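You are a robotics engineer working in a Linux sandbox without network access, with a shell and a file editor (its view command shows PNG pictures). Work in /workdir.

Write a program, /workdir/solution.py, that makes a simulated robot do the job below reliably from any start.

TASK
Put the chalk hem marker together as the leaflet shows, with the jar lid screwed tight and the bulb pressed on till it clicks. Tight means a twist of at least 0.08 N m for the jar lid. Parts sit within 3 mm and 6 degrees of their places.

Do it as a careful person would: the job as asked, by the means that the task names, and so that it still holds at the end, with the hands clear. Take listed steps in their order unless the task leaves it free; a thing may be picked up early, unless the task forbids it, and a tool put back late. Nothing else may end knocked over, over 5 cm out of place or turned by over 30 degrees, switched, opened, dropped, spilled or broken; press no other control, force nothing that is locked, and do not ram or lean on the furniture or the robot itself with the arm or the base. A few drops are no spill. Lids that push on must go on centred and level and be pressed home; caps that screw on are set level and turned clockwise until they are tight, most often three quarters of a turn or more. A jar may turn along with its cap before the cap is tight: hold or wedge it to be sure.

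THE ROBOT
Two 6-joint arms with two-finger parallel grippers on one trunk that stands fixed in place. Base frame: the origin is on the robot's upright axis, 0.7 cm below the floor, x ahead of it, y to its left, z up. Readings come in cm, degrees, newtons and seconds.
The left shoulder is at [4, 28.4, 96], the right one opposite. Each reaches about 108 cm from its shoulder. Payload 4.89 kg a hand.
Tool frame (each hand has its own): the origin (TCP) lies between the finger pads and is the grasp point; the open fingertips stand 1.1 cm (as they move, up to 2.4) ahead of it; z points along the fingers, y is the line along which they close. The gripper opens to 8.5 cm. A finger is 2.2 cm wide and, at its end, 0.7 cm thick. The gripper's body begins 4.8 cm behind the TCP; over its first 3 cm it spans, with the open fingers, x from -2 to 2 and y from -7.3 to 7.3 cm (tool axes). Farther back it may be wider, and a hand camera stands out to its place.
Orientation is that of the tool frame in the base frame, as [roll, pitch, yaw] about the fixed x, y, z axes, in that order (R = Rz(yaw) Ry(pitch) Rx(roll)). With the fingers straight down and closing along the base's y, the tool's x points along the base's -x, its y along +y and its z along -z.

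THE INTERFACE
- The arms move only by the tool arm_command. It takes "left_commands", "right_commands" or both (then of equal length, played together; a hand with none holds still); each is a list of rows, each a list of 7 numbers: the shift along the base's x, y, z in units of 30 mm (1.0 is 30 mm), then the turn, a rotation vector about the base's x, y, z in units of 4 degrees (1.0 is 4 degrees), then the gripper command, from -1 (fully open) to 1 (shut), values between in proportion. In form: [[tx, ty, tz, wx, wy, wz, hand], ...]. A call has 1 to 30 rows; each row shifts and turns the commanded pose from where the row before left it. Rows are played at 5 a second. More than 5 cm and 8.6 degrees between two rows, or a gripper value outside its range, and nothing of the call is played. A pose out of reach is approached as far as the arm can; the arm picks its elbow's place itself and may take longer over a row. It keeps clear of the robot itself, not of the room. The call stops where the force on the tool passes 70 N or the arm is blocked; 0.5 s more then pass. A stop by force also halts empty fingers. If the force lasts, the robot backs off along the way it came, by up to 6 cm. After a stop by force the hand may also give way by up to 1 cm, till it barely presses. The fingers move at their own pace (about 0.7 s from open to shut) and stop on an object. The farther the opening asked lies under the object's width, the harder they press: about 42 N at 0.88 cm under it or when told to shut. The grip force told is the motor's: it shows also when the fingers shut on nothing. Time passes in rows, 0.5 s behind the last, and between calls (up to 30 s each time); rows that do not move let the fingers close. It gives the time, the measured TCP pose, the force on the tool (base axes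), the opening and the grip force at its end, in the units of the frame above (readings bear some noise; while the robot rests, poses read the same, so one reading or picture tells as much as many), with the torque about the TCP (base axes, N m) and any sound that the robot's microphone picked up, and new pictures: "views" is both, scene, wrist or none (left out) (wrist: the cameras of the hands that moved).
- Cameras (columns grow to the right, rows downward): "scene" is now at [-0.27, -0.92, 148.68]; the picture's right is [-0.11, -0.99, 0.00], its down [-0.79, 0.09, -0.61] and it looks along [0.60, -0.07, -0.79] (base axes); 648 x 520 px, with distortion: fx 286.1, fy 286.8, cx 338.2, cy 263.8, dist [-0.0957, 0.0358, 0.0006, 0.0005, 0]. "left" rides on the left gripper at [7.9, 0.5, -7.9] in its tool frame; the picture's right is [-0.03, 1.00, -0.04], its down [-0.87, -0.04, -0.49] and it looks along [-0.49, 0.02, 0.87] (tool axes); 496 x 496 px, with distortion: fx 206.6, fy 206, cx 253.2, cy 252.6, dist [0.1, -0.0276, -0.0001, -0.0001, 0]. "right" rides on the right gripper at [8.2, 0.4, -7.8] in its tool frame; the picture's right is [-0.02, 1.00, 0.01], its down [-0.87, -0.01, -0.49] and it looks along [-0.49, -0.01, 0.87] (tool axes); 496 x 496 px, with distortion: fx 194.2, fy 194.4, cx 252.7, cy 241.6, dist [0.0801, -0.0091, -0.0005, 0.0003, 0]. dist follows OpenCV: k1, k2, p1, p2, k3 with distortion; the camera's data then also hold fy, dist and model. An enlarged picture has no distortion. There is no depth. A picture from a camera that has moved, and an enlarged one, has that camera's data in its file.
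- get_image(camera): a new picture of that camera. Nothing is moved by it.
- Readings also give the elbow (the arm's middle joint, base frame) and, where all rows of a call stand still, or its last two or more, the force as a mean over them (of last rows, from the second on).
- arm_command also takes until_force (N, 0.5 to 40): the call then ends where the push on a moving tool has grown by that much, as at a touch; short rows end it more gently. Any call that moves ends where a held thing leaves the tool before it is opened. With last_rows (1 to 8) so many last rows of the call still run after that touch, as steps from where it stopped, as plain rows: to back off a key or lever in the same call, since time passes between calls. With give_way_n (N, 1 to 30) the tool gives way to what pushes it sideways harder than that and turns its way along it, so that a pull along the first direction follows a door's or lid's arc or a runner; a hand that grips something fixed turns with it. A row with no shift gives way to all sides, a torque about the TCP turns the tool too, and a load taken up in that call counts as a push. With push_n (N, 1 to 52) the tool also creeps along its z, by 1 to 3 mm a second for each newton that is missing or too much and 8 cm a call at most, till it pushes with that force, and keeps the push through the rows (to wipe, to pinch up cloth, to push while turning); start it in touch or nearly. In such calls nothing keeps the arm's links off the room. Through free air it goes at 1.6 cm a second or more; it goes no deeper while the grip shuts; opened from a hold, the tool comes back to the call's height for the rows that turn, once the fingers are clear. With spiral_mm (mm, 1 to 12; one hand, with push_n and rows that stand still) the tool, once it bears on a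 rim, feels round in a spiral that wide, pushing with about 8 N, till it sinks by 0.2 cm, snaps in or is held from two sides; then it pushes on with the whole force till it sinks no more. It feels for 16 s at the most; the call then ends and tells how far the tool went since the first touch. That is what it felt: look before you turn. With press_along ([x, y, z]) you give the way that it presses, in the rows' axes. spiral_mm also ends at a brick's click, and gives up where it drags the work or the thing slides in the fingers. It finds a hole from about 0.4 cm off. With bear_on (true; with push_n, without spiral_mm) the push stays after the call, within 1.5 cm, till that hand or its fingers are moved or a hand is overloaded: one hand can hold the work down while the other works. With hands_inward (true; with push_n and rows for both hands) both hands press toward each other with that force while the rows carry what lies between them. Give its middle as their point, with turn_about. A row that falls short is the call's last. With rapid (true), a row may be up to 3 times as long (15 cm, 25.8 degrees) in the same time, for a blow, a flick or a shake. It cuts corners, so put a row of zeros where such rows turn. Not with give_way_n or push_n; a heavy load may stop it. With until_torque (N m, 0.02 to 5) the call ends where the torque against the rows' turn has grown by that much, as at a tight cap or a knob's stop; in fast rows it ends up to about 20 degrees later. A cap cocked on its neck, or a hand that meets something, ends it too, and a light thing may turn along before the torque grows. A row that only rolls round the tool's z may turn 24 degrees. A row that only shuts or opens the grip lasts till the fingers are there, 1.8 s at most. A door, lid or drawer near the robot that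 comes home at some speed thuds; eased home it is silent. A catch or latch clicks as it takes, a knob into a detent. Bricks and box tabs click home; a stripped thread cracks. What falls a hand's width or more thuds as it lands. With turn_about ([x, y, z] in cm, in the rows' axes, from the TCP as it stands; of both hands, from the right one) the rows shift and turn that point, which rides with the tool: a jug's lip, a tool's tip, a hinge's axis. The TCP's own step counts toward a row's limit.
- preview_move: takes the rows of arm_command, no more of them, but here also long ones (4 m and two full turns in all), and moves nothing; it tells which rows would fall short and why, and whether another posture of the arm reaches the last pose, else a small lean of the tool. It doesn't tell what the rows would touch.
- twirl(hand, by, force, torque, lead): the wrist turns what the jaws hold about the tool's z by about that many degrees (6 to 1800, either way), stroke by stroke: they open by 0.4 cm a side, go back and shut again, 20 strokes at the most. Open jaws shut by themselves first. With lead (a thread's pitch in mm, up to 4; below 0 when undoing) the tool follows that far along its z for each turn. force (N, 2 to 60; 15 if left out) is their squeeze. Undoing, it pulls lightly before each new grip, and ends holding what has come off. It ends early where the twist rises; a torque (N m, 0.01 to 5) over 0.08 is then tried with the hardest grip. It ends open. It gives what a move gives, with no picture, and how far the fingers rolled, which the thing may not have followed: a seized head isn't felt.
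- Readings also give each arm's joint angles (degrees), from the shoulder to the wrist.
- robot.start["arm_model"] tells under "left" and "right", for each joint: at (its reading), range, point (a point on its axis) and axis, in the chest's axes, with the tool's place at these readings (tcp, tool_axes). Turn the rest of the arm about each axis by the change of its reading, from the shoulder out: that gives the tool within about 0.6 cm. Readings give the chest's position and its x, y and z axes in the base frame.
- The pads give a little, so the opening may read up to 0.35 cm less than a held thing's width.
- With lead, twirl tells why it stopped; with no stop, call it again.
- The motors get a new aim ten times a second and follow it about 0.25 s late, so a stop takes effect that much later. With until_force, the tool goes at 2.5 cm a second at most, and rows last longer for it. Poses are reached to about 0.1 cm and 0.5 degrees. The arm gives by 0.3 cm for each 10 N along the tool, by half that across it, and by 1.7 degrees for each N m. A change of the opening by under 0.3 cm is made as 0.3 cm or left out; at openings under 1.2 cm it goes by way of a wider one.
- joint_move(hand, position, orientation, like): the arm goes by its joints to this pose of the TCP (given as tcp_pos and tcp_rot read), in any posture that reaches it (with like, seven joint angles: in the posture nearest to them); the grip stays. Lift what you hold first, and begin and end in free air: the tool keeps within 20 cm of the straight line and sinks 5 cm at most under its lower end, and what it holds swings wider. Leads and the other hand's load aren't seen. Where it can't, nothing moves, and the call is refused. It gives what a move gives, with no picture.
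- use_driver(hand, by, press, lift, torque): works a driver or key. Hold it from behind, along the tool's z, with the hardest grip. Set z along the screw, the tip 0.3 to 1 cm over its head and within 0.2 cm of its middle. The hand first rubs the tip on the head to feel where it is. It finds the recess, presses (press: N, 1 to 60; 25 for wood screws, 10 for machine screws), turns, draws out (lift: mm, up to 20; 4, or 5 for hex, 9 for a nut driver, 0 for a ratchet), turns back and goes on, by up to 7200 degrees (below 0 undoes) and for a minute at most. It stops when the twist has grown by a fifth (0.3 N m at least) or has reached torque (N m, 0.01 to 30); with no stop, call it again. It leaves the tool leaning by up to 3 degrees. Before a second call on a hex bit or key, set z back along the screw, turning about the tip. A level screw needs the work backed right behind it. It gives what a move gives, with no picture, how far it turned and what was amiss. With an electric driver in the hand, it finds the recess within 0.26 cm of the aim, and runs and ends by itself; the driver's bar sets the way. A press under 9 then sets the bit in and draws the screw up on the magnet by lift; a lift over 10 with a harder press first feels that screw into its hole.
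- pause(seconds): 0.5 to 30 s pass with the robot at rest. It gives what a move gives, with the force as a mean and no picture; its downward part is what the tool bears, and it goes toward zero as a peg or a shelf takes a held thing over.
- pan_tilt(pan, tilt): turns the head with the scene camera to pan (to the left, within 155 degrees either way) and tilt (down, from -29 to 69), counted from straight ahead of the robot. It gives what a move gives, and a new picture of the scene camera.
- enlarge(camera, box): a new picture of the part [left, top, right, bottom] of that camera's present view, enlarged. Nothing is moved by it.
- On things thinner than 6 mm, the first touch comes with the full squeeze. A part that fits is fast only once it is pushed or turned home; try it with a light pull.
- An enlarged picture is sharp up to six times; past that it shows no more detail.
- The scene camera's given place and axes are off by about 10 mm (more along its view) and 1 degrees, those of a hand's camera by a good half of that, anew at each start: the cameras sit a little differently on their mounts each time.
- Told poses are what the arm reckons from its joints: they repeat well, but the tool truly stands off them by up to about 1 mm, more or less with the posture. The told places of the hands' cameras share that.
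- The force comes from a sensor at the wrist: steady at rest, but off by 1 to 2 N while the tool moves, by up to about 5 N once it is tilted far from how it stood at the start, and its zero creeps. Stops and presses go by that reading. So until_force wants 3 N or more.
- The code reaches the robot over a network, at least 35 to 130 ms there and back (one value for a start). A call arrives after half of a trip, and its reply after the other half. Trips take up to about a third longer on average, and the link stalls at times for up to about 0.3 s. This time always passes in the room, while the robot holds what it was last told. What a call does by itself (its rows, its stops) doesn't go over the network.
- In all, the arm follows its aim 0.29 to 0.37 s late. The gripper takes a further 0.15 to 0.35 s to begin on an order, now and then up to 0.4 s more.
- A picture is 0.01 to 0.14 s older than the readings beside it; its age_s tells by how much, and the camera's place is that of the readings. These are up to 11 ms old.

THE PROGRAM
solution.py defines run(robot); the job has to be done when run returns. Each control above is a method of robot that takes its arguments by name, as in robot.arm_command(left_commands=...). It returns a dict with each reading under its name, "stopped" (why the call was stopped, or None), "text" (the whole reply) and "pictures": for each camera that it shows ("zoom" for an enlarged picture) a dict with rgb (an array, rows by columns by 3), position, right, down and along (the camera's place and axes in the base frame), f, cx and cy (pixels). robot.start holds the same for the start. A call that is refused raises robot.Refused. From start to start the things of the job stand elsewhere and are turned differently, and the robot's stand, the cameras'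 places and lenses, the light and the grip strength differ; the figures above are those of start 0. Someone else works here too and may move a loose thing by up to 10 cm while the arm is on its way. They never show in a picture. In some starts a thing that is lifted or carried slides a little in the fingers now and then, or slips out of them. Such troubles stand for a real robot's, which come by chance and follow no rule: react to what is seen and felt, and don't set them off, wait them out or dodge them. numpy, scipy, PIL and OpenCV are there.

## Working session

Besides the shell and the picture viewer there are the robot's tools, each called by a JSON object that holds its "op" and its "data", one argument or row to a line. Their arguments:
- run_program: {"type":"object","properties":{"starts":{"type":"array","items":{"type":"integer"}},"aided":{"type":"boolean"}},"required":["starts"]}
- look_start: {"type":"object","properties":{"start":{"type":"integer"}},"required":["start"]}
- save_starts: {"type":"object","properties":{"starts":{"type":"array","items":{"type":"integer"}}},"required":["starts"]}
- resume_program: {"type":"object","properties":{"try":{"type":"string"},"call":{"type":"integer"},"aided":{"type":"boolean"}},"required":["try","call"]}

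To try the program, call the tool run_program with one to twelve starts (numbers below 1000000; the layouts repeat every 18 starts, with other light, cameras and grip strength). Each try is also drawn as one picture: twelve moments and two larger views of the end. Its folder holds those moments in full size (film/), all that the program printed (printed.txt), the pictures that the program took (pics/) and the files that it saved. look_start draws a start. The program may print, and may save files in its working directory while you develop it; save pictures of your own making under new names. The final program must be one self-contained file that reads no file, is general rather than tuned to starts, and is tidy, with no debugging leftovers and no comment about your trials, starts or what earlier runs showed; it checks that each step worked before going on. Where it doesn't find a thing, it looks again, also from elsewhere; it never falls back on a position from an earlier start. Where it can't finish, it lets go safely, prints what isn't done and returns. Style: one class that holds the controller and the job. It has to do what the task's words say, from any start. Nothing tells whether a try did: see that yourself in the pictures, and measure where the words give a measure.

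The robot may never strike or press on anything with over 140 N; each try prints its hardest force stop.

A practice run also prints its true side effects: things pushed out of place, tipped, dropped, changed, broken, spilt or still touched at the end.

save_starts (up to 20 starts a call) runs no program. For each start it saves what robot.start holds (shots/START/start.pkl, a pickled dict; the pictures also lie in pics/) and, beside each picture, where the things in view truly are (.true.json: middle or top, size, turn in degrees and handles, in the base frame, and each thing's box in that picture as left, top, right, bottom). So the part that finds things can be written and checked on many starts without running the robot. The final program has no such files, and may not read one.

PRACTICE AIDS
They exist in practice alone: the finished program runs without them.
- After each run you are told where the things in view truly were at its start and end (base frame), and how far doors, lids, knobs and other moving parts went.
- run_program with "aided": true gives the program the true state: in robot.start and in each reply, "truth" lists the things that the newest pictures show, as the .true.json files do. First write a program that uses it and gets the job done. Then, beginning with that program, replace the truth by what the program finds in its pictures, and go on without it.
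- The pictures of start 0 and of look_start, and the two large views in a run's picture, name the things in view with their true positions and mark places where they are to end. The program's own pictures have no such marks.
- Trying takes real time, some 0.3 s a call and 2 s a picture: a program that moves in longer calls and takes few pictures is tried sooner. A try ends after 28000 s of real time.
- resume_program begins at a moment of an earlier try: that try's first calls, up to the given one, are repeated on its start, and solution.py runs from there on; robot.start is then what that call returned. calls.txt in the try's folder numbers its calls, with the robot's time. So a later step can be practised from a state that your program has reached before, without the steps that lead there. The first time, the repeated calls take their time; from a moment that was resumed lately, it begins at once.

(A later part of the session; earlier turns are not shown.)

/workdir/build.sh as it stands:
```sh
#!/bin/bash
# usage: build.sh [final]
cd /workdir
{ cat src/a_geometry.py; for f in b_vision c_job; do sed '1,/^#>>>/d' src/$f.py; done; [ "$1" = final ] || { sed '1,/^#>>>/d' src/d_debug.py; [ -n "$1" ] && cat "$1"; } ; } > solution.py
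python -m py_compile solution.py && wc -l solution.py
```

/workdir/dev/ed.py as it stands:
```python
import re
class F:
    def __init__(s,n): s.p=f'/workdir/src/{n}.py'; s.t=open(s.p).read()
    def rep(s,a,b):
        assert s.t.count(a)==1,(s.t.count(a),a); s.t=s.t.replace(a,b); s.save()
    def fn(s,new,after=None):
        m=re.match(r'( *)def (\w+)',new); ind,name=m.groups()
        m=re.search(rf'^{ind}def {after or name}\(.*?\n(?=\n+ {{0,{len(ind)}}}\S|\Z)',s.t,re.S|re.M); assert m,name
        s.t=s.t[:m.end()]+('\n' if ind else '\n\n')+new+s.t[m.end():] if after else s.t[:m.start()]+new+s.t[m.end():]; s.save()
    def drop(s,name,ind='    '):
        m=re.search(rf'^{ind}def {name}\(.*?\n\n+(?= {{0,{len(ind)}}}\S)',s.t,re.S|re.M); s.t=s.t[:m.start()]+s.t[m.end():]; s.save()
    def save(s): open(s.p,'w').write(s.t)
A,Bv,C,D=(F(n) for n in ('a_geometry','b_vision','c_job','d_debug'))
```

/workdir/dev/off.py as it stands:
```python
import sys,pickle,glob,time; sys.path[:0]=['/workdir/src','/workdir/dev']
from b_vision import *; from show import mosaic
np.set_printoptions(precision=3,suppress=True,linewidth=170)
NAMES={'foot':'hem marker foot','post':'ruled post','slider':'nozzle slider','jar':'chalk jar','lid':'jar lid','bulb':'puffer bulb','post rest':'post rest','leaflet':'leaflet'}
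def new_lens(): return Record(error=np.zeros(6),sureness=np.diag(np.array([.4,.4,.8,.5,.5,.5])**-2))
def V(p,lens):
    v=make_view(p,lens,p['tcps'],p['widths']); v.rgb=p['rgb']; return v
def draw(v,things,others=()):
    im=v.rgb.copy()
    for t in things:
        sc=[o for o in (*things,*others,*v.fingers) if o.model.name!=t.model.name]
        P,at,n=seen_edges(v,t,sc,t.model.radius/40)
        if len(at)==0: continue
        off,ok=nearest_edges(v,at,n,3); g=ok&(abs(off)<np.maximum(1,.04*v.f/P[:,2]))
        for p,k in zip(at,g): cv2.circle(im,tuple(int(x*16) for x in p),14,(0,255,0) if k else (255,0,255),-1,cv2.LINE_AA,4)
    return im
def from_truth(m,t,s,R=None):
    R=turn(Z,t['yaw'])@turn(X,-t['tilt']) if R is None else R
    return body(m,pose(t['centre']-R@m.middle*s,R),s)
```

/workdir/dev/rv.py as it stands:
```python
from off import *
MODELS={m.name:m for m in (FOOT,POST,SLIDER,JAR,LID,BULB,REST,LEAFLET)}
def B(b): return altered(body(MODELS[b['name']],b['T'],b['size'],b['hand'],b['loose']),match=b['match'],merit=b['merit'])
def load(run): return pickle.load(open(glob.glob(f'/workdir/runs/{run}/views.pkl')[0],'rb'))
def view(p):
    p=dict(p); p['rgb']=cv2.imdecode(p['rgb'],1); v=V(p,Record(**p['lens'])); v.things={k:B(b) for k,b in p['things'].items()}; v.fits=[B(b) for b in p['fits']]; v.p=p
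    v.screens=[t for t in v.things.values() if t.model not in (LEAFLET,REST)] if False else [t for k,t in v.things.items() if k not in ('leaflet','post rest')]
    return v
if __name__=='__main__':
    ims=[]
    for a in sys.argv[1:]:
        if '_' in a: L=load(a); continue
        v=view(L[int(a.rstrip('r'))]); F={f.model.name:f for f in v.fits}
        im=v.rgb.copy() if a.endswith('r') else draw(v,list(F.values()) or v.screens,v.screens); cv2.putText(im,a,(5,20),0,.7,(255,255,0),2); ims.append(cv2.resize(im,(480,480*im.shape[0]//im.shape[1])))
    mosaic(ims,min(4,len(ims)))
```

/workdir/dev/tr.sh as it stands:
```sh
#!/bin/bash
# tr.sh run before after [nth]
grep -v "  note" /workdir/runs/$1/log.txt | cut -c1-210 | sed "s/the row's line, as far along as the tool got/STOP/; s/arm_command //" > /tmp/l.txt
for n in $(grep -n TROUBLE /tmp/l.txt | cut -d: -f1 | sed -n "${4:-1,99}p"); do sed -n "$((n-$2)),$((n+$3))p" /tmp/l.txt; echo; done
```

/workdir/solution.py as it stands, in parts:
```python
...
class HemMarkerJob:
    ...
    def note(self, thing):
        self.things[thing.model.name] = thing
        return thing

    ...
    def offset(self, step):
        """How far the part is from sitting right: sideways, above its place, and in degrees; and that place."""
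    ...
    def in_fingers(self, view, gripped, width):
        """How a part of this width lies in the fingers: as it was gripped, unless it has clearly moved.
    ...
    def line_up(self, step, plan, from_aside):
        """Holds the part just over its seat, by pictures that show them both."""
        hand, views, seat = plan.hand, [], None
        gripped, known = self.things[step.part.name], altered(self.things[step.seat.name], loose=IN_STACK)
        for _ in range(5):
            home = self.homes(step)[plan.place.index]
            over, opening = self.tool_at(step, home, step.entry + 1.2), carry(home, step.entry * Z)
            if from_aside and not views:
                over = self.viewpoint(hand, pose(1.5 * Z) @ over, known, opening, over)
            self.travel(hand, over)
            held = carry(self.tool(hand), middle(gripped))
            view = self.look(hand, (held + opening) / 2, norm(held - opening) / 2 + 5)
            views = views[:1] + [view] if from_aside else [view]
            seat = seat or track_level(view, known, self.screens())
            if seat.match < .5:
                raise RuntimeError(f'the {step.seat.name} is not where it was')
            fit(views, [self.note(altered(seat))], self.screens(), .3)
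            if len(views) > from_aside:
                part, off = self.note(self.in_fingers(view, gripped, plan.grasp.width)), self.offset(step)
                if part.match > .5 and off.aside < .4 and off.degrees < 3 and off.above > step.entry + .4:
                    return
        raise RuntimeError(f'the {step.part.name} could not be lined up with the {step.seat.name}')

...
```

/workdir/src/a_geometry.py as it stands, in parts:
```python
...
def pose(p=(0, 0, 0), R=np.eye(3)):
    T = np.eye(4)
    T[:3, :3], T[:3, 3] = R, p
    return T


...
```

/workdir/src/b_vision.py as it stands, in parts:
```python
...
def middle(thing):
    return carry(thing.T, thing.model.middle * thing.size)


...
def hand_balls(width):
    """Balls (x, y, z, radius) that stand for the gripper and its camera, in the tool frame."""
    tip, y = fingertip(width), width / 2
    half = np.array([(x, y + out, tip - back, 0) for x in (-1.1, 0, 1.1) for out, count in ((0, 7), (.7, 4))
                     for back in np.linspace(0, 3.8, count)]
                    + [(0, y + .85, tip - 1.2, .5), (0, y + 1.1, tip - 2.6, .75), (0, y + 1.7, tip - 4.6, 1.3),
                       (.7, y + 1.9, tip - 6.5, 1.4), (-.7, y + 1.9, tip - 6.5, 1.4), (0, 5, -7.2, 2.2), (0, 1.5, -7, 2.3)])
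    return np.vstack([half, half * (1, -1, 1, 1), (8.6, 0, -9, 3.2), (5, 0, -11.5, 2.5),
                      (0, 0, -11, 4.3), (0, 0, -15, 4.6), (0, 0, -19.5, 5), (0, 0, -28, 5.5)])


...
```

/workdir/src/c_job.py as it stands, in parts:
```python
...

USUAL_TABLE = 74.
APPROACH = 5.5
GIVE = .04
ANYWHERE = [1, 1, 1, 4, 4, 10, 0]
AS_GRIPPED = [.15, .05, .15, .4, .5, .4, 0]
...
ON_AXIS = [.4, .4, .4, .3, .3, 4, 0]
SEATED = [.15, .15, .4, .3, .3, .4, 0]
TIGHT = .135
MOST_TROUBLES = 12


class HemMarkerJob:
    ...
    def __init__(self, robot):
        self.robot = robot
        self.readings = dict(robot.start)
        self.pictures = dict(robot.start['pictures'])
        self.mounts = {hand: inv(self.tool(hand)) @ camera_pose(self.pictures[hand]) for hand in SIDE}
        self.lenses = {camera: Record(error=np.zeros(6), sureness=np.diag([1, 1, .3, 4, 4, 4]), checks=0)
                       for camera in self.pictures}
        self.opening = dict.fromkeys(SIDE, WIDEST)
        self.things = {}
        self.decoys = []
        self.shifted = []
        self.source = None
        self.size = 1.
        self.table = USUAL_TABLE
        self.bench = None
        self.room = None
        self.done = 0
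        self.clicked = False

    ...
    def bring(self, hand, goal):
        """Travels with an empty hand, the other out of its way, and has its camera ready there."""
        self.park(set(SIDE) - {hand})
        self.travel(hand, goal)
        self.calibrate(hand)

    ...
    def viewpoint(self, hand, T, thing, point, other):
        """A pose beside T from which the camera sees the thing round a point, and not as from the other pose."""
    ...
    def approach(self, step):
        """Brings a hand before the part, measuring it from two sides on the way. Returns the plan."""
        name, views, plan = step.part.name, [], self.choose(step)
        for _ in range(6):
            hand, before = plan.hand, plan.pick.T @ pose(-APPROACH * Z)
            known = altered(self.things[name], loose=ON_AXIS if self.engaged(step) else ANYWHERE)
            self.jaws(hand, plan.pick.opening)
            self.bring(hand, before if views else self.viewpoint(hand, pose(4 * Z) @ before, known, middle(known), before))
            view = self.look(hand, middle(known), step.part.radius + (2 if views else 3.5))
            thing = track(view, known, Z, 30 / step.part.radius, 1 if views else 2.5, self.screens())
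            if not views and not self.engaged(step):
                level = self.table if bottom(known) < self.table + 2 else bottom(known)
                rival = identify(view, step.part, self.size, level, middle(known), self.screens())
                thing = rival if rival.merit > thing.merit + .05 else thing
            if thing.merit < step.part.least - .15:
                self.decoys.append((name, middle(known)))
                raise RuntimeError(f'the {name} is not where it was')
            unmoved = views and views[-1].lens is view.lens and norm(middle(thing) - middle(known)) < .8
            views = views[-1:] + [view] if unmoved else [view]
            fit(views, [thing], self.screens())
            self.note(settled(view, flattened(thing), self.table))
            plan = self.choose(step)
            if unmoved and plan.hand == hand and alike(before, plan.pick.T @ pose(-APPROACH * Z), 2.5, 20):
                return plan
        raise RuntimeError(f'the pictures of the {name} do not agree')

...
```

View /tmp/a.png

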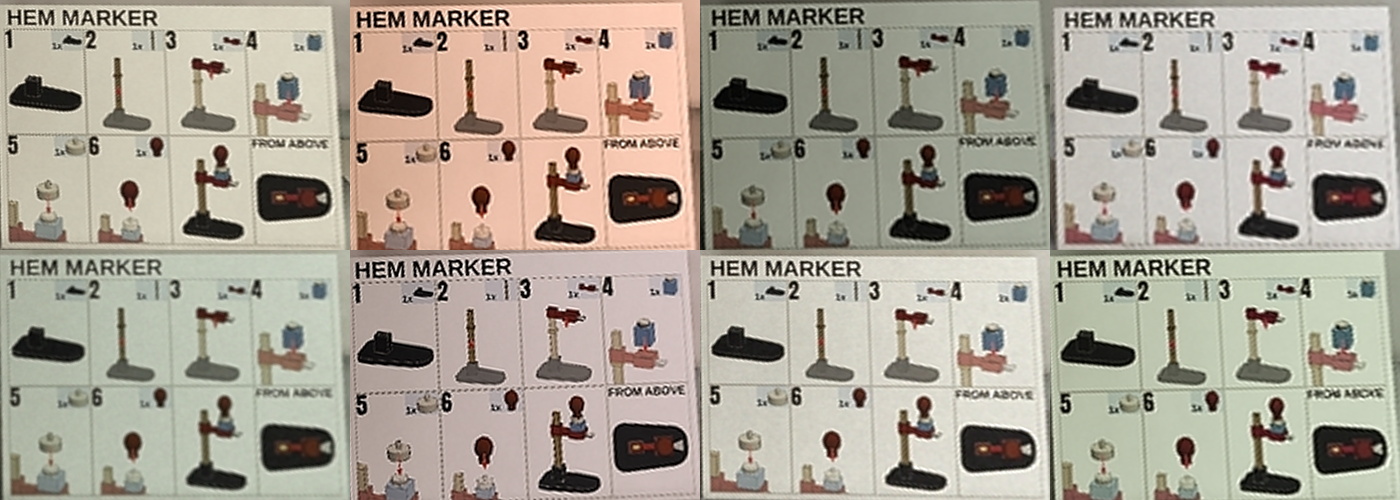

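```bash
cd /workdir/dev && python - <<'EOF'
from ed import *
Bv.rep('''                       (.7, y + 1.9, tip - 6.5, 1.4), (-.7, y + 1.9, tip - 6.5, 1.4), (0, 5, -7.2, 2.2), (0, 1.5, -7, 2.3)])''','''                       (.7, y + 1.9, tip - 6.5, 1.4), (-.7, y + 1.9, tip - 6.5, 1.4),
                       (0, 5, -7.2, 2.2), (0, 1.5, -7, 2.3)])''')
C.rep('''            self.bring(hand, before if views else self.viewpoint(hand, pose(4 * Z) @ before, known, middle(known), before))
''','''            stand = before if views else self.viewpoint(hand, pose(4 * Z) @ before, known, middle(known), before)
            self.bring(hand, stand)
''')
C.rep('''USUAL_TABLE = 74.
APPROACH = 5.5
GIVE = .04
ANYWHERE''','''USUAL_TABLE = 74.    # a table's usual height, to aim the cameras till this one's is measured
APPROACH = 5.5       # how far before a part the hand stops to look
GIVE = .04           # how far the arm gives for each newton
TIGHT = .135         # the twist for the lid (N m): the 0.08 asked for, with room for the sensor's error
MOST_TROUBLES = 12

# How far a fit may move a thing: along x, y and z, about them, and in size.
ANYWHERE''')
C.rep('''SEATED = [.15, .15, .4, .3, .3, .4, 0]
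TIGHT = .135
MOST_TROUBLES = 12
''','''SEATED = [.15, .15, .4, .3, .3, .4, 0]
''')
C.rep('''        self.things = {}
        self.decoys = []
        self.shifted = []
        self.source = None
        self.size = 1.
        self.table = USUAL_TABLE
        self.bench = None
        self.room = None
        self.done = 0
''','''        self.things = {}     # what has been found, by name
        self.decoys = []     # where a part was expected and a hand did not find it
        self.shifted = []    # the parts that were to be set aside before their turn
        self.source = None   # where the carried part was taken
        self.size = 1.       # of the parts, against their models
        self.table = USUAL_TABLE
        self.bench = None    # the outline of the job's part of the table
        self.room = None     # a plan of the free room on the table
        self.done = 0        # how many steps are finished
''')
EOF
cd ..; ./build.sh
```

```text
1728 solution.py
```

{"op": "run_program", "data": {
  "starts": [190,208,203,204,206,207,211,212],
  "aided": true
}}

```text
start 190: the program ran to its end; ended at 529 s after 228 calls; force stops 0; side effects: none; picture: runs/025_start190/film.png
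truly, at the start (base frame, cm): hem marker foot middle [55.7, 3.2, 77.0], turned -56.0 degrees; ruled post middle [51.4, 19.3, 76.9], turned 116.0 degrees; nozzle slider middle [63.7, -14.4, 75.9], turned -88.0 degrees; chalk jar middle [83.0, -5.0, 77.0], turned -111.0 degrees; jar lid middle [74.4, 2.1, 75.8], turned 140.0 degrees; puffer bulb middle [77.9, -20.0, 76.4], turned -141.0 degrees; post rest middle [51.8, 22.3, 75.5], turned -51.0 degrees; black crepe swatch middle [84.4, -28.4, 76.3], turned -62.0 degrees; leaflet middle [90.3, 22.3, 88.9], turned -50.0 degrees
truly, at the end (base frame, cm): hem marker foot middle [55.7, 3.2, 77.0], turned -56.0 degrees; ruled post middle [54.0, 5.7, 85.1], turned 124.0 degrees; nozzle slider middle [56.5, 2.1, 89.5], turned -56.0 degrees; chalk jar middle [57.4, 0.8, 90.9], turned -146.0 degrees; jar lid middle [57.4, 0.7, 93.5], turned 81.0 degrees; puffer bulb middle [57.5, 0.6, 96.4], turned 169.0 degrees
The post is on the foot.
The slider is on the post.
Trouble: the jar is not where it was.
The jar is on the slider.
The lid is tight at 0.15 N m.
The lid is on the jar.
The bulb is on the lid.
t 529.1 views 70 calls 228 cpu 89

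start 208: the program ran to its end; ended at 545 s after 217 calls; force stops 0; side effects: none; picture: runs/025_start208/film.png
truly, at the start (base frame, cm): hem marker foot middle [55.7, 3.2, 77.0], turned -56.0 degrees; ruled post middle [51.4, 19.3, 76.9], turned 116.0 degrees; nozzle slider middle [63.7, -14.4, 75.9], turned -88.0 degrees; chalk jar middle [83.0, -5.0, 77.0], turned -111.0 degrees; jar lid middle [74.4, 2.1, 75.8], turned 140.0 degrees; puffer bulb middle [77.9, -20.0, 76.4], turned -141.0 degrees; post rest middle [51.8, 22.3, 75.5], turned -51.0 degrees; leaflet middle [90.3, 22.3, 88.9], turned -50.0 degrees; black crepe swatch middle [84.4, -28.4, 76.3], turned -62.0 degrees; grey wool swatch middle [89.9, -35.0, 76.3], turned -62.0 degrees
truly, at the end (base frame, cm): hem marker foot middle [55.7, 3.2, 77.0], turned -56.0 degrees; ruled post middle [54.1, 5.7, 85.1], turned 124.0 degrees; nozzle slider middle [56.5, 2.2, 89.5], turned -56.0 degrees; chalk jar middle [57.5, 0.8, 90.9], turned -56.0 degrees; jar lid middle [57.5, 0.8, 93.5], turned 87.0 degrees; puffer bulb middle [57.6, 0.7, 96.4], turned 159.0 degrees
The post is on the foot.
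The slider is on the post.
Trouble: the jar is not where it was.
The jar is on the slider.
The lid is tight at 0.15 N m.
The lid is on the jar.
The bulb is on the lid.
t 545.4 views 68 calls 217 cpu 89

start 203: the program ran to its end; ended at 519 s after 224 calls; force stops 0; side effects: none; picture: runs/025_start203/film.png
truly, at the start (base frame, cm): hem marker foot middle [64.5, -34.6, 77.1], turned -88.0 degrees; ruled post middle [53.8, -20.8, 75.9], turned -80.0 degrees; nozzle slider middle [50.6, -55.8, 75.9], turned 63.0 degrees; chalk jar middle [57.2, -68.8, 77.0], turned -95.0 degrees; jar lid middle [51.1, -40.0, 75.8], turned -54.0 degrees; puffer bulb middle [48.0, -67.7, 76.4], turned 73.0 degrees; post rest middle [56.2, -21.7, 75.3], turned -53.0 degrees; green satin swatch middle [60.7, -82.5, 76.3], turned -85.0 degrees; black crepe swatch middle [46.0, -83.9, 76.3], turned -85.0 degrees; card rest middle [56.2, -87.4, 75.3], turned -85.0 degrees; grey wool swatch middle [48.8, -92.5, 76.3], turned -85.0 degrees
truly, at the end (base frame, cm): hem marker foot middle [64.5, -34.6, 77.1], turned -88.0 degrees; ruled post middle [64.3, -31.5, 85.6], turned -88.0 degrees; nozzle slider middle [64.5, -36.1, 90.4], turned -88.0 degrees; chalk jar middle [64.6, -37.8, 91.8], turned 2.0 degrees; jar lid middle [64.5, -37.9, 94.5], turned 39.0 degrees; puffer bulb middle [64.5, -38.0, 97.7], turned -166.0 degrees
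Trouble: the post slipped out of the fingers.
The post is on the foot.
The slider is on the post.
The jar is on the slider.
The lid is tight at 0.17 N m.
The lid is on the jar.
The bulb is on the lid.
t 519.1 views 66 calls 224 cpu 86

start 204: the program ran to its end; ended at 599 s after 256 calls; force stops 0; side effects: none; picture: runs/025_start204/film.png
truly, at the start (base frame, cm): hem marker foot middle [53.8, 12.7, 76.9], turned 13.0 degrees; ruled post middle [46.2, 27.1, 76.7], turned -37.0 degrees; nozzle slider middle [74.5, -12.2, 75.8], turned 103.0 degrees; chalk jar middle [78.4, 14.9, 76.9], turned -34.0 degrees; jar lid middle [81.5, -2.8, 75.7], turned 85.0 degrees; puffer bulb middle [70.6, 0.9, 76.3], turned -7.0 degrees; post rest middle [43.9, 25.8, 75.3], turned -59.0 degrees; leaflet middle [84.2, 35.5, 87.3], turned -60.0 degrees; black crepe swatch middle [88.7, -21.8, 76.1], turned -50.0 degrees; grey wool swatch middle [95.8, -27.1, 76.1], turned -50.0 degrees
truly, at the end (base frame, cm): hem marker foot middle [53.8, 12.7, 76.9], turned 13.0 degrees; ruled post middle [50.9, 12.0, 85.2], turned -168.0 degrees; nozzle slider middle [55.2, 12.9, 89.7], turned 12.0 degrees; chalk jar middle [56.8, 13.2, 91.1], turned 12.0 degrees; jar lid middle [56.9, 13.2, 93.7], turned 177.0 degrees; puffer bulb middle [57.0, 13.2, 96.7], turned -74.0 degrees
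The post is on the foot.
Trouble: the slider is not where it was.
The slider is on the post.
Trouble: the jar slipped out of the fingers.
The jar is on the slider.
The lid is tight at 0.15 N m.
The lid is on the jar.
The bulb is on the lid.
t 598.8 views 82 calls 256 cpu 111

start 206: the program ran to its end; ended at 562 s after 265 calls; force stops 0; side effects: none; picture: runs/025_start206/film.png
truly, at the start (base frame, cm): hem marker foot middle [46.2, 13.7, 76.8], turned 44.0 degrees; ruled post middle [39.8, 20.6, 76.5], turned -48.0 degrees; nozzle slider middle [58.5, -0.9, 75.6], turned -78.0 degrees; chalk jar middle [67.0, 8.9, 76.7], turned 157.0 degrees; jar lid middle [88.7, -9.1, 75.5], turned -62.0 degrees; puffer bulb middle [66.6, 22.0, 76.1], turned -142.0 degrees; black crepe swatch middle [75.6, -26.0, 76.0], turned -59.0 degrees; post rest middle [39.8, 20.6, 75.1], turned -48.0 degrees; grey wool swatch middle [81.8, -32.6, 76.0], turned -59.0 degrees; green satin swatch middle [88.2, -18.5, 76.0], turned -59.0 degrees; card rest middle [86.3, -24.8, 75.0], turned -59.0 degrees; red satin swatch middle [94.5, -25.0, 76.0], turned -59.0 degrees; leaflet middle [88.0, 26.9, 87.8], turned -38.0 degrees
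truly, at the end (base frame, cm): hem marker foot middle [50.9, 7.5, 76.8], turned 49.0 degrees; ruled post middle [48.8, 5.2, 85.1], turned -131.0 degrees; nozzle slider middle [51.8, 8.6, 89.8], turned 49.0 degrees; chalk jar middle [52.9, 9.9, 91.2], turned 49.0 degrees; jar lid middle [89.6, -7.1, 75.9], turned 67.0 degrees; puffer bulb middle [66.6, 22.0, 76.1], turned -142.0 degrees
Trouble: the foot is not where it was.
Trouble: the post slipped out of the fingers.
Trouble: the post slipped out of the fingers.
Trouble: the post slipped out of the fingers.
The post is on the foot.
The slider is on the post.
The jar is on the slider.
Trouble: the lid could not be lined up with the jar.
Not done: lid, bulb
t 561.1 views 92 calls 265 cpu 121

start 207: the program ran to its end; ended at 512 s after 220 calls; force stops 0; side effects: none; picture: runs/025_start207/film.png
truly, at the start (base frame, cm): hem marker foot middle [68.4, 2.4, 76.2], turned 114.0 degrees; ruled post middle [54.0, 10.2, 74.6], turned -58.0 degrees; nozzle slider middle [99.6, -8.7, 75.0], turned 82.0 degrees; chalk jar middle [64.2, -14.8, 76.1], turned -93.0 degrees; jar lid middle [80.8, 5.7, 74.9], turned -2.0 degrees; puffer bulb middle [85.9, -17.6, 75.5], turned -93.0 degrees; post rest middle [54.8, 16.8, 74.5], turned -66.0 degrees; leaflet middle [93.0, 23.1, 86.2], turned -66.0 degrees; black crepe swatch middle [85.9, -37.4, 75.3], turned -40.0 degrees; green satin swatch middle [94.9, -26.5, 75.3], turned -40.0 degrees
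truly, at the end (base frame, cm): hem marker foot middle [68.4, 2.4, 76.2], turned 114.0 degrees; ruled post middle [69.6, -0.4, 84.6], turned -66.0 degrees; nozzle slider middle [67.8, 3.7, 89.2], turned 114.0 degrees; chalk jar middle [67.1, 5.2, 90.6], turned -156.0 degrees; jar lid middle [67.1, 5.3, 93.3], turned 96.0 degrees; puffer bulb middle [67.0, 5.3, 96.4], turned -52.0 degrees
The post is on the foot.
The slider is on the post.
The jar is on the slider.
The lid is tight at 0.16 N m.
The lid is on the jar.
The bulb is on the lid.
t 511.5 views 62 calls 220 cpu 88

start 211: the program ran to its end; ended at 519 s after 215 calls; force stops 0; side effects: none; picture: runs/025_start211/film.png
truly, at the start (base frame, cm): hem marker foot middle [34.1, 14.8, 77.0], turned 112.0 degrees; ruled post middle [51.9, 35.0, 76.6], turned -89.0 degrees; nozzle slider middle [56.4, 9.8, 75.8], turned 22.0 degrees; chalk jar middle [44.6, -13.0, 76.9], turned 56.0 degrees; jar lid middle [38.7, -15.8, 75.7], turned -70.0 degrees; puffer bulb middle [34.6, -8.7, 76.3], turned -96.0 degrees; post rest middle [53.8, 34.9, 75.2], turned -98.0 degrees; green satin swatch middle [43.0, -32.8, 76.1], turned -94.0 degrees; red satin swatch middle [44.3, -41.4, 76.1], turned -94.0 degrees; card rest middle [38.0, -36.7, 75.2], turned -94.0 degrees; leaflet middle [77.4, 5.2, 87.4], turned -86.0 degrees; black crepe swatch middle [28.9, -31.9, 76.1], turned -94.0 degrees; leaflet middle [73.4, -54.0, 87.4], turned -77.0 degrees; grey wool swatch middle [30.3, -40.5, 76.1], turned -94.0 degrees; swatch book back middle [42.6, -50.7, 76.7], turned -91.0 degrees
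truly, at the end (base frame, cm): hem marker foot middle [34.1, 14.8, 77.0], turned 112.0 degrees; ruled post middle [35.2, 11.9, 85.6], turned -68.0 degrees; nozzle slider middle [33.5, 16.2, 90.3], turned 112.0 degrees; chalk jar middle [32.8, 17.7, 91.7], turned 112.0 degrees; jar lid middle [32.8, 17.8, 94.5], turned -64.0 degrees; puffer bulb middle [32.7, 17.9, 97.6], turned -113.0 degrees
The post is on the foot.
The slider is on the post.
The jar is on the slider.
The lid is tight at 0.23 N m.
The lid is on the jar.
The bulb is on the lid.
t 519.2 views 64 calls 215 cpu 87

start 212: the program ran to its end; ended at 504 s after 205 calls; force stops 0; side effects: none; picture: runs/025_start212/film.png
truly, at the start (base frame, cm): hem marker foot middle [60.0, 15.4, 75.7], turned 130.0 degrees; ruled post middle [44.9, 24.2, 75.1], turned -48.0 degrees; nozzle slider middle [71.5, -15.7, 74.6], turned -131.0 degrees; chalk jar middle [75.8, 3.1, 75.6], turned 141.0 degrees; jar lid middle [56.2, 0.9, 74.4], turned -92.0 degrees; puffer bulb middle [78.9, -19.2, 75.0], turned 173.0 degrees; black crepe swatch middle [87.4, -26.8, 74.9], turned -41.0 degrees; leaflet middle [84.2, 30.3, 86.5], turned -44.0 degrees; post rest middle [45.2, 27.3, 74.0], turned -30.0 degrees; grey wool swatch middle [95.3, -31.1, 74.9], turned -41.0 degrees; card rest middle [97.1, -22.3, 74.0], turned -41.0 degrees; green satin swatch middle [97.0, -15.7, 74.9], turned -41.0 degrees; red satin swatch middle [104.9, -20.0, 74.9], turned -41.0 degrees
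truly, at the end (base frame, cm): hem marker foot middle [60.0, 15.4, 75.7], turned 130.0 degrees; ruled post middle [62.0, 13.0, 84.2], turned -50.0 degrees; nozzle slider middle [59.0, 16.4, 88.8], turned 130.0 degrees; chalk jar middle [57.9, 17.7, 90.2], turned -140.0 degrees; jar lid middle [57.8, 17.8, 93.0], turned 131.0 degrees; puffer bulb middle [57.8, 17.9, 96.0], turned -97.0 degrees
The post is on the foot.
The slider is on the post.
The jar is on the slider.
The lid is tight at 0.14 N m.
The lid is on the jar.
The bulb is on the lid.
t 504.5 views 63 calls 205 cpu 86
```

```bash
cd /workdir && f(){ cut -c1-170 | sed 's/  */ /g; s/yaw.*//' | cut -d' ' -f2,4-; }; for k in 2 3 4; do dev/tr.sh 025_start206 4 0 $k | grep -v "track\|TROUBLE\|^$" | sed 's/l; the commanded pose is now the measured one//; s/F \[.*//' | f | tail -3; done; dev/tr.sh 025_start206 27 0 5 | awk '/best_fit/{print; n=0; next} n++<1' | f | head -9; grep -h INSPECT runs/025*/log.txt | awk '{for(i=1;i<=NF;i++) if($i=="seat") s[$4]=s[$4]" "$(i+1)} END{for(k in s) print k,s[k]}'
```

```text
186.4 plan right direct cost 3.40 1.27 3.63 tcp [ 0. -1.56 10.11] x [ 0. -0.5 -0.87] lean 30 60 open 3.37 0.2s
191.1 {'until_force': 6} [39.67 20.4 78.18] 
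195.9 {} [39.68 20.39 82.17] 
225.9 plan right direct cost 3.16 1.07 3.59 tcp [ 0. -1.56 10.11] x [ 0. -0.5 -0.87] lean 30 60 open 3.37 0.2s
230.6 {'until_force': 6} [39.87 20.15 78.16] 
235.0 {} [39.85 20.14 81.14] 
265.8 {'until_force': 6} [39.85 20.16 78.36] 
270.8 line_up post cpu 73
272.6 {} ['heard: thud'] [39.83 20.18 92.38] 
520.1 line_up lid cpu 114
525.4 best_fit v85 jar merit 1.57 match 0.97 [52.96 9.82 91.39] up [-0.03 -0. 1. ] err [ 0.06 -0.08 0.19] tilt 1.6/2 
525.4 best_fit v85 lid merit 0.37 match 0.26 [-0.06 0.07 1.32] up [ 0. 0.01 -1. ] err [-0.54 -0.35 -4.42] tilt 1.6/8 
525.4 track v85 lid merit 0.62 match 0.38 [-1.04 -0.43 1.59] up [ 0.16 0.01 -0.99] err [ 0.48 0.05 -4.72] tilt 10.8/8 
529.3 best_fit v86 lid merit 0.57 match 0.36 [0.08 0.03 1.23] up [ 0. 0.01 -1. ] err [ 0.47 0.59 -4.24] tilt 18.2/14 
529.3 track v86 lid merit 0.82 match 0.33 [1.45 0.18 5.17] up [ 0.05 0.01 -1. ] err [ 0.29 0.65 -8.42] tilt 15.4/14 
532.4 best_fit v87 lid merit 0.29 match 0.25 [-0.16 0.03 1.45] up [ 0. 0.01 -1. ] err [-0.03 0.12 -4.56] tilt 5.9/5 
532.4 track v87 lid merit 0.78 match 0.37 [2.5 0.13 6.56] up [ 0.26 0.01 -0.97] err [-1.53 -1.37 -9.92] tilt 8.8/5 
535.1 best_fit v88 lid merit 0.52 match 0.30 [-0.02 0.06 1.39] up [ 0. 0.01 -1. ] err [ 0.28 0.44 -4.44] tilt 12.9/10 
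jar  0.84 0.88 0.87 0.86 0.87 0.87 0.79 0.78
lid  0.94 0.78 0.95 0.94 0.96 0.87 0.95 0.93 0.92 0.87 0.94 0.81 0.91 0.96
bulb  0.88 0.72 0.85 0.87 0.80 0.89 0.69
slider  0.93 0.86 0.83 0.78 0.69 0.88 0.83 0.85
post  0.79 0.70 0.92 0.85 0.71 0.87 0.77 0.83
```

```bash
cd /workdir && f(){ cut -c1-170 | sed 's/  */ /g; s/yaw.*//' | cut -d' ' -f2,4-; }; dev/tr.sh 025_start206 31 6 5 | grep -v "v8[5-9]" | f; python dev/rv.py 025_start206 84 85r
```

```text
503.7 plan right direct cost -0.02 0.37 1.12 tcp [0. 0. 2.61] x [-1. 0. 0.] lean 2 2 open 4.98 1.0s
509.4 track v84 lid merit 1.63 match 0.96 [88.82 -9.17 75.45] up [0.03 0.02 1. ] err [ 0.12 -0.07 -0.05] tilt 2.1/0 
509.4 plan right direct cost -0.08 0.31 1.11 tcp [0. 0. 2.61] x [-1. 0. 0.] lean 1 2 open 4.98 1.0s
515.0 {'until_force': 6} [88.77 -9.23 76.91] F [-0.3, -0.4, 0.3] M [0.08, -0.02, 0.02] w 4.96 
520.1 line_up lid cpu 114
538.4 TROUBLE the lid could not be lined up with the jar 3.84 3.35
541.0 put_down cpu 121
547.6 {'until_force': 6} [88.75 -9.18 77.95] F [0.0, 0.3, 1.3] M [-0.02, 0.01, 0.01] w 3.35 above -25.32 aside 39.69 
550.4 {'until_force': 4} [88.75 -9.19 76.41] F [-0.1, 0.2, 1.9] M [0.03, 0.03, 0.01] w 3.35 above -26.85 aside 39.73 
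550.4 let_go cpu 121
561.1 take_stock cpu 121
561.1 track v90 jar merit 1.66 match 0.83 [53.45 9.72 91.05] up [-0.02 -0. 1. ] err [ 0.55 -0.18 -0.15] tilt 1.4/2 
```

View /tmp/a.png

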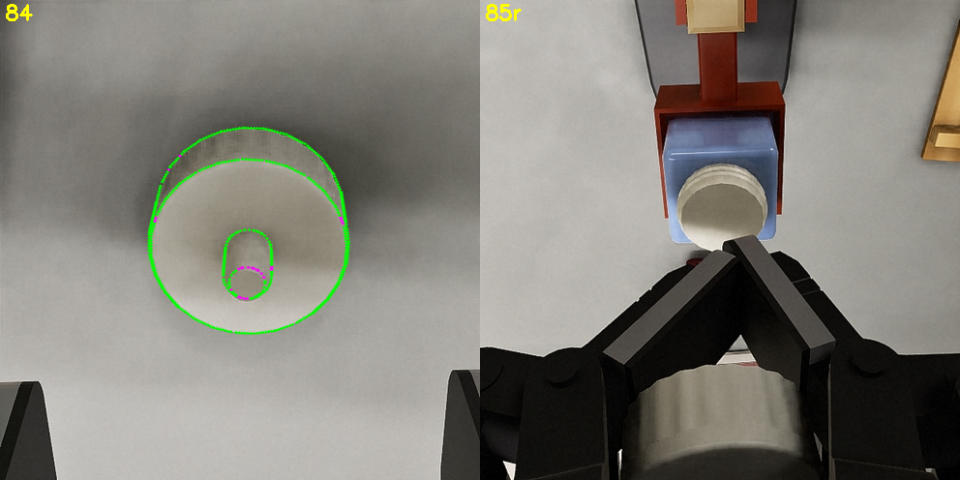

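```bash
cd /workdir/dev && python - <<'EOF'
from ed import *
C.rep('''                part, off = self.note(self.in_fingers(view, gripped, plan.grasp.width)), self.offset(step)
''','''                part = self.in_fingers(view, gripped, plan.grasp.width)
                self.note(part if part.match > .5 else gripped)
                off = self.offset(step)
''')
C.rep("MOST_TROUBLES = 12","MOST_TROUBLES = 20")
EOF
cd ..; ./build.sh final; awk 'length>120' solution.py | wc -l; grep -n -i "truth\|debug\|pickle\|open(" solution.py; tail -5 solution.py; cp solution.py /tmp/final1.py
```

```text
1659 solution.py
0
            print('Not done:', ', '.join(step.part.name for step in STEPS[self.done:]))


def run(robot):
    HemMarkerJob(robot).run()
```

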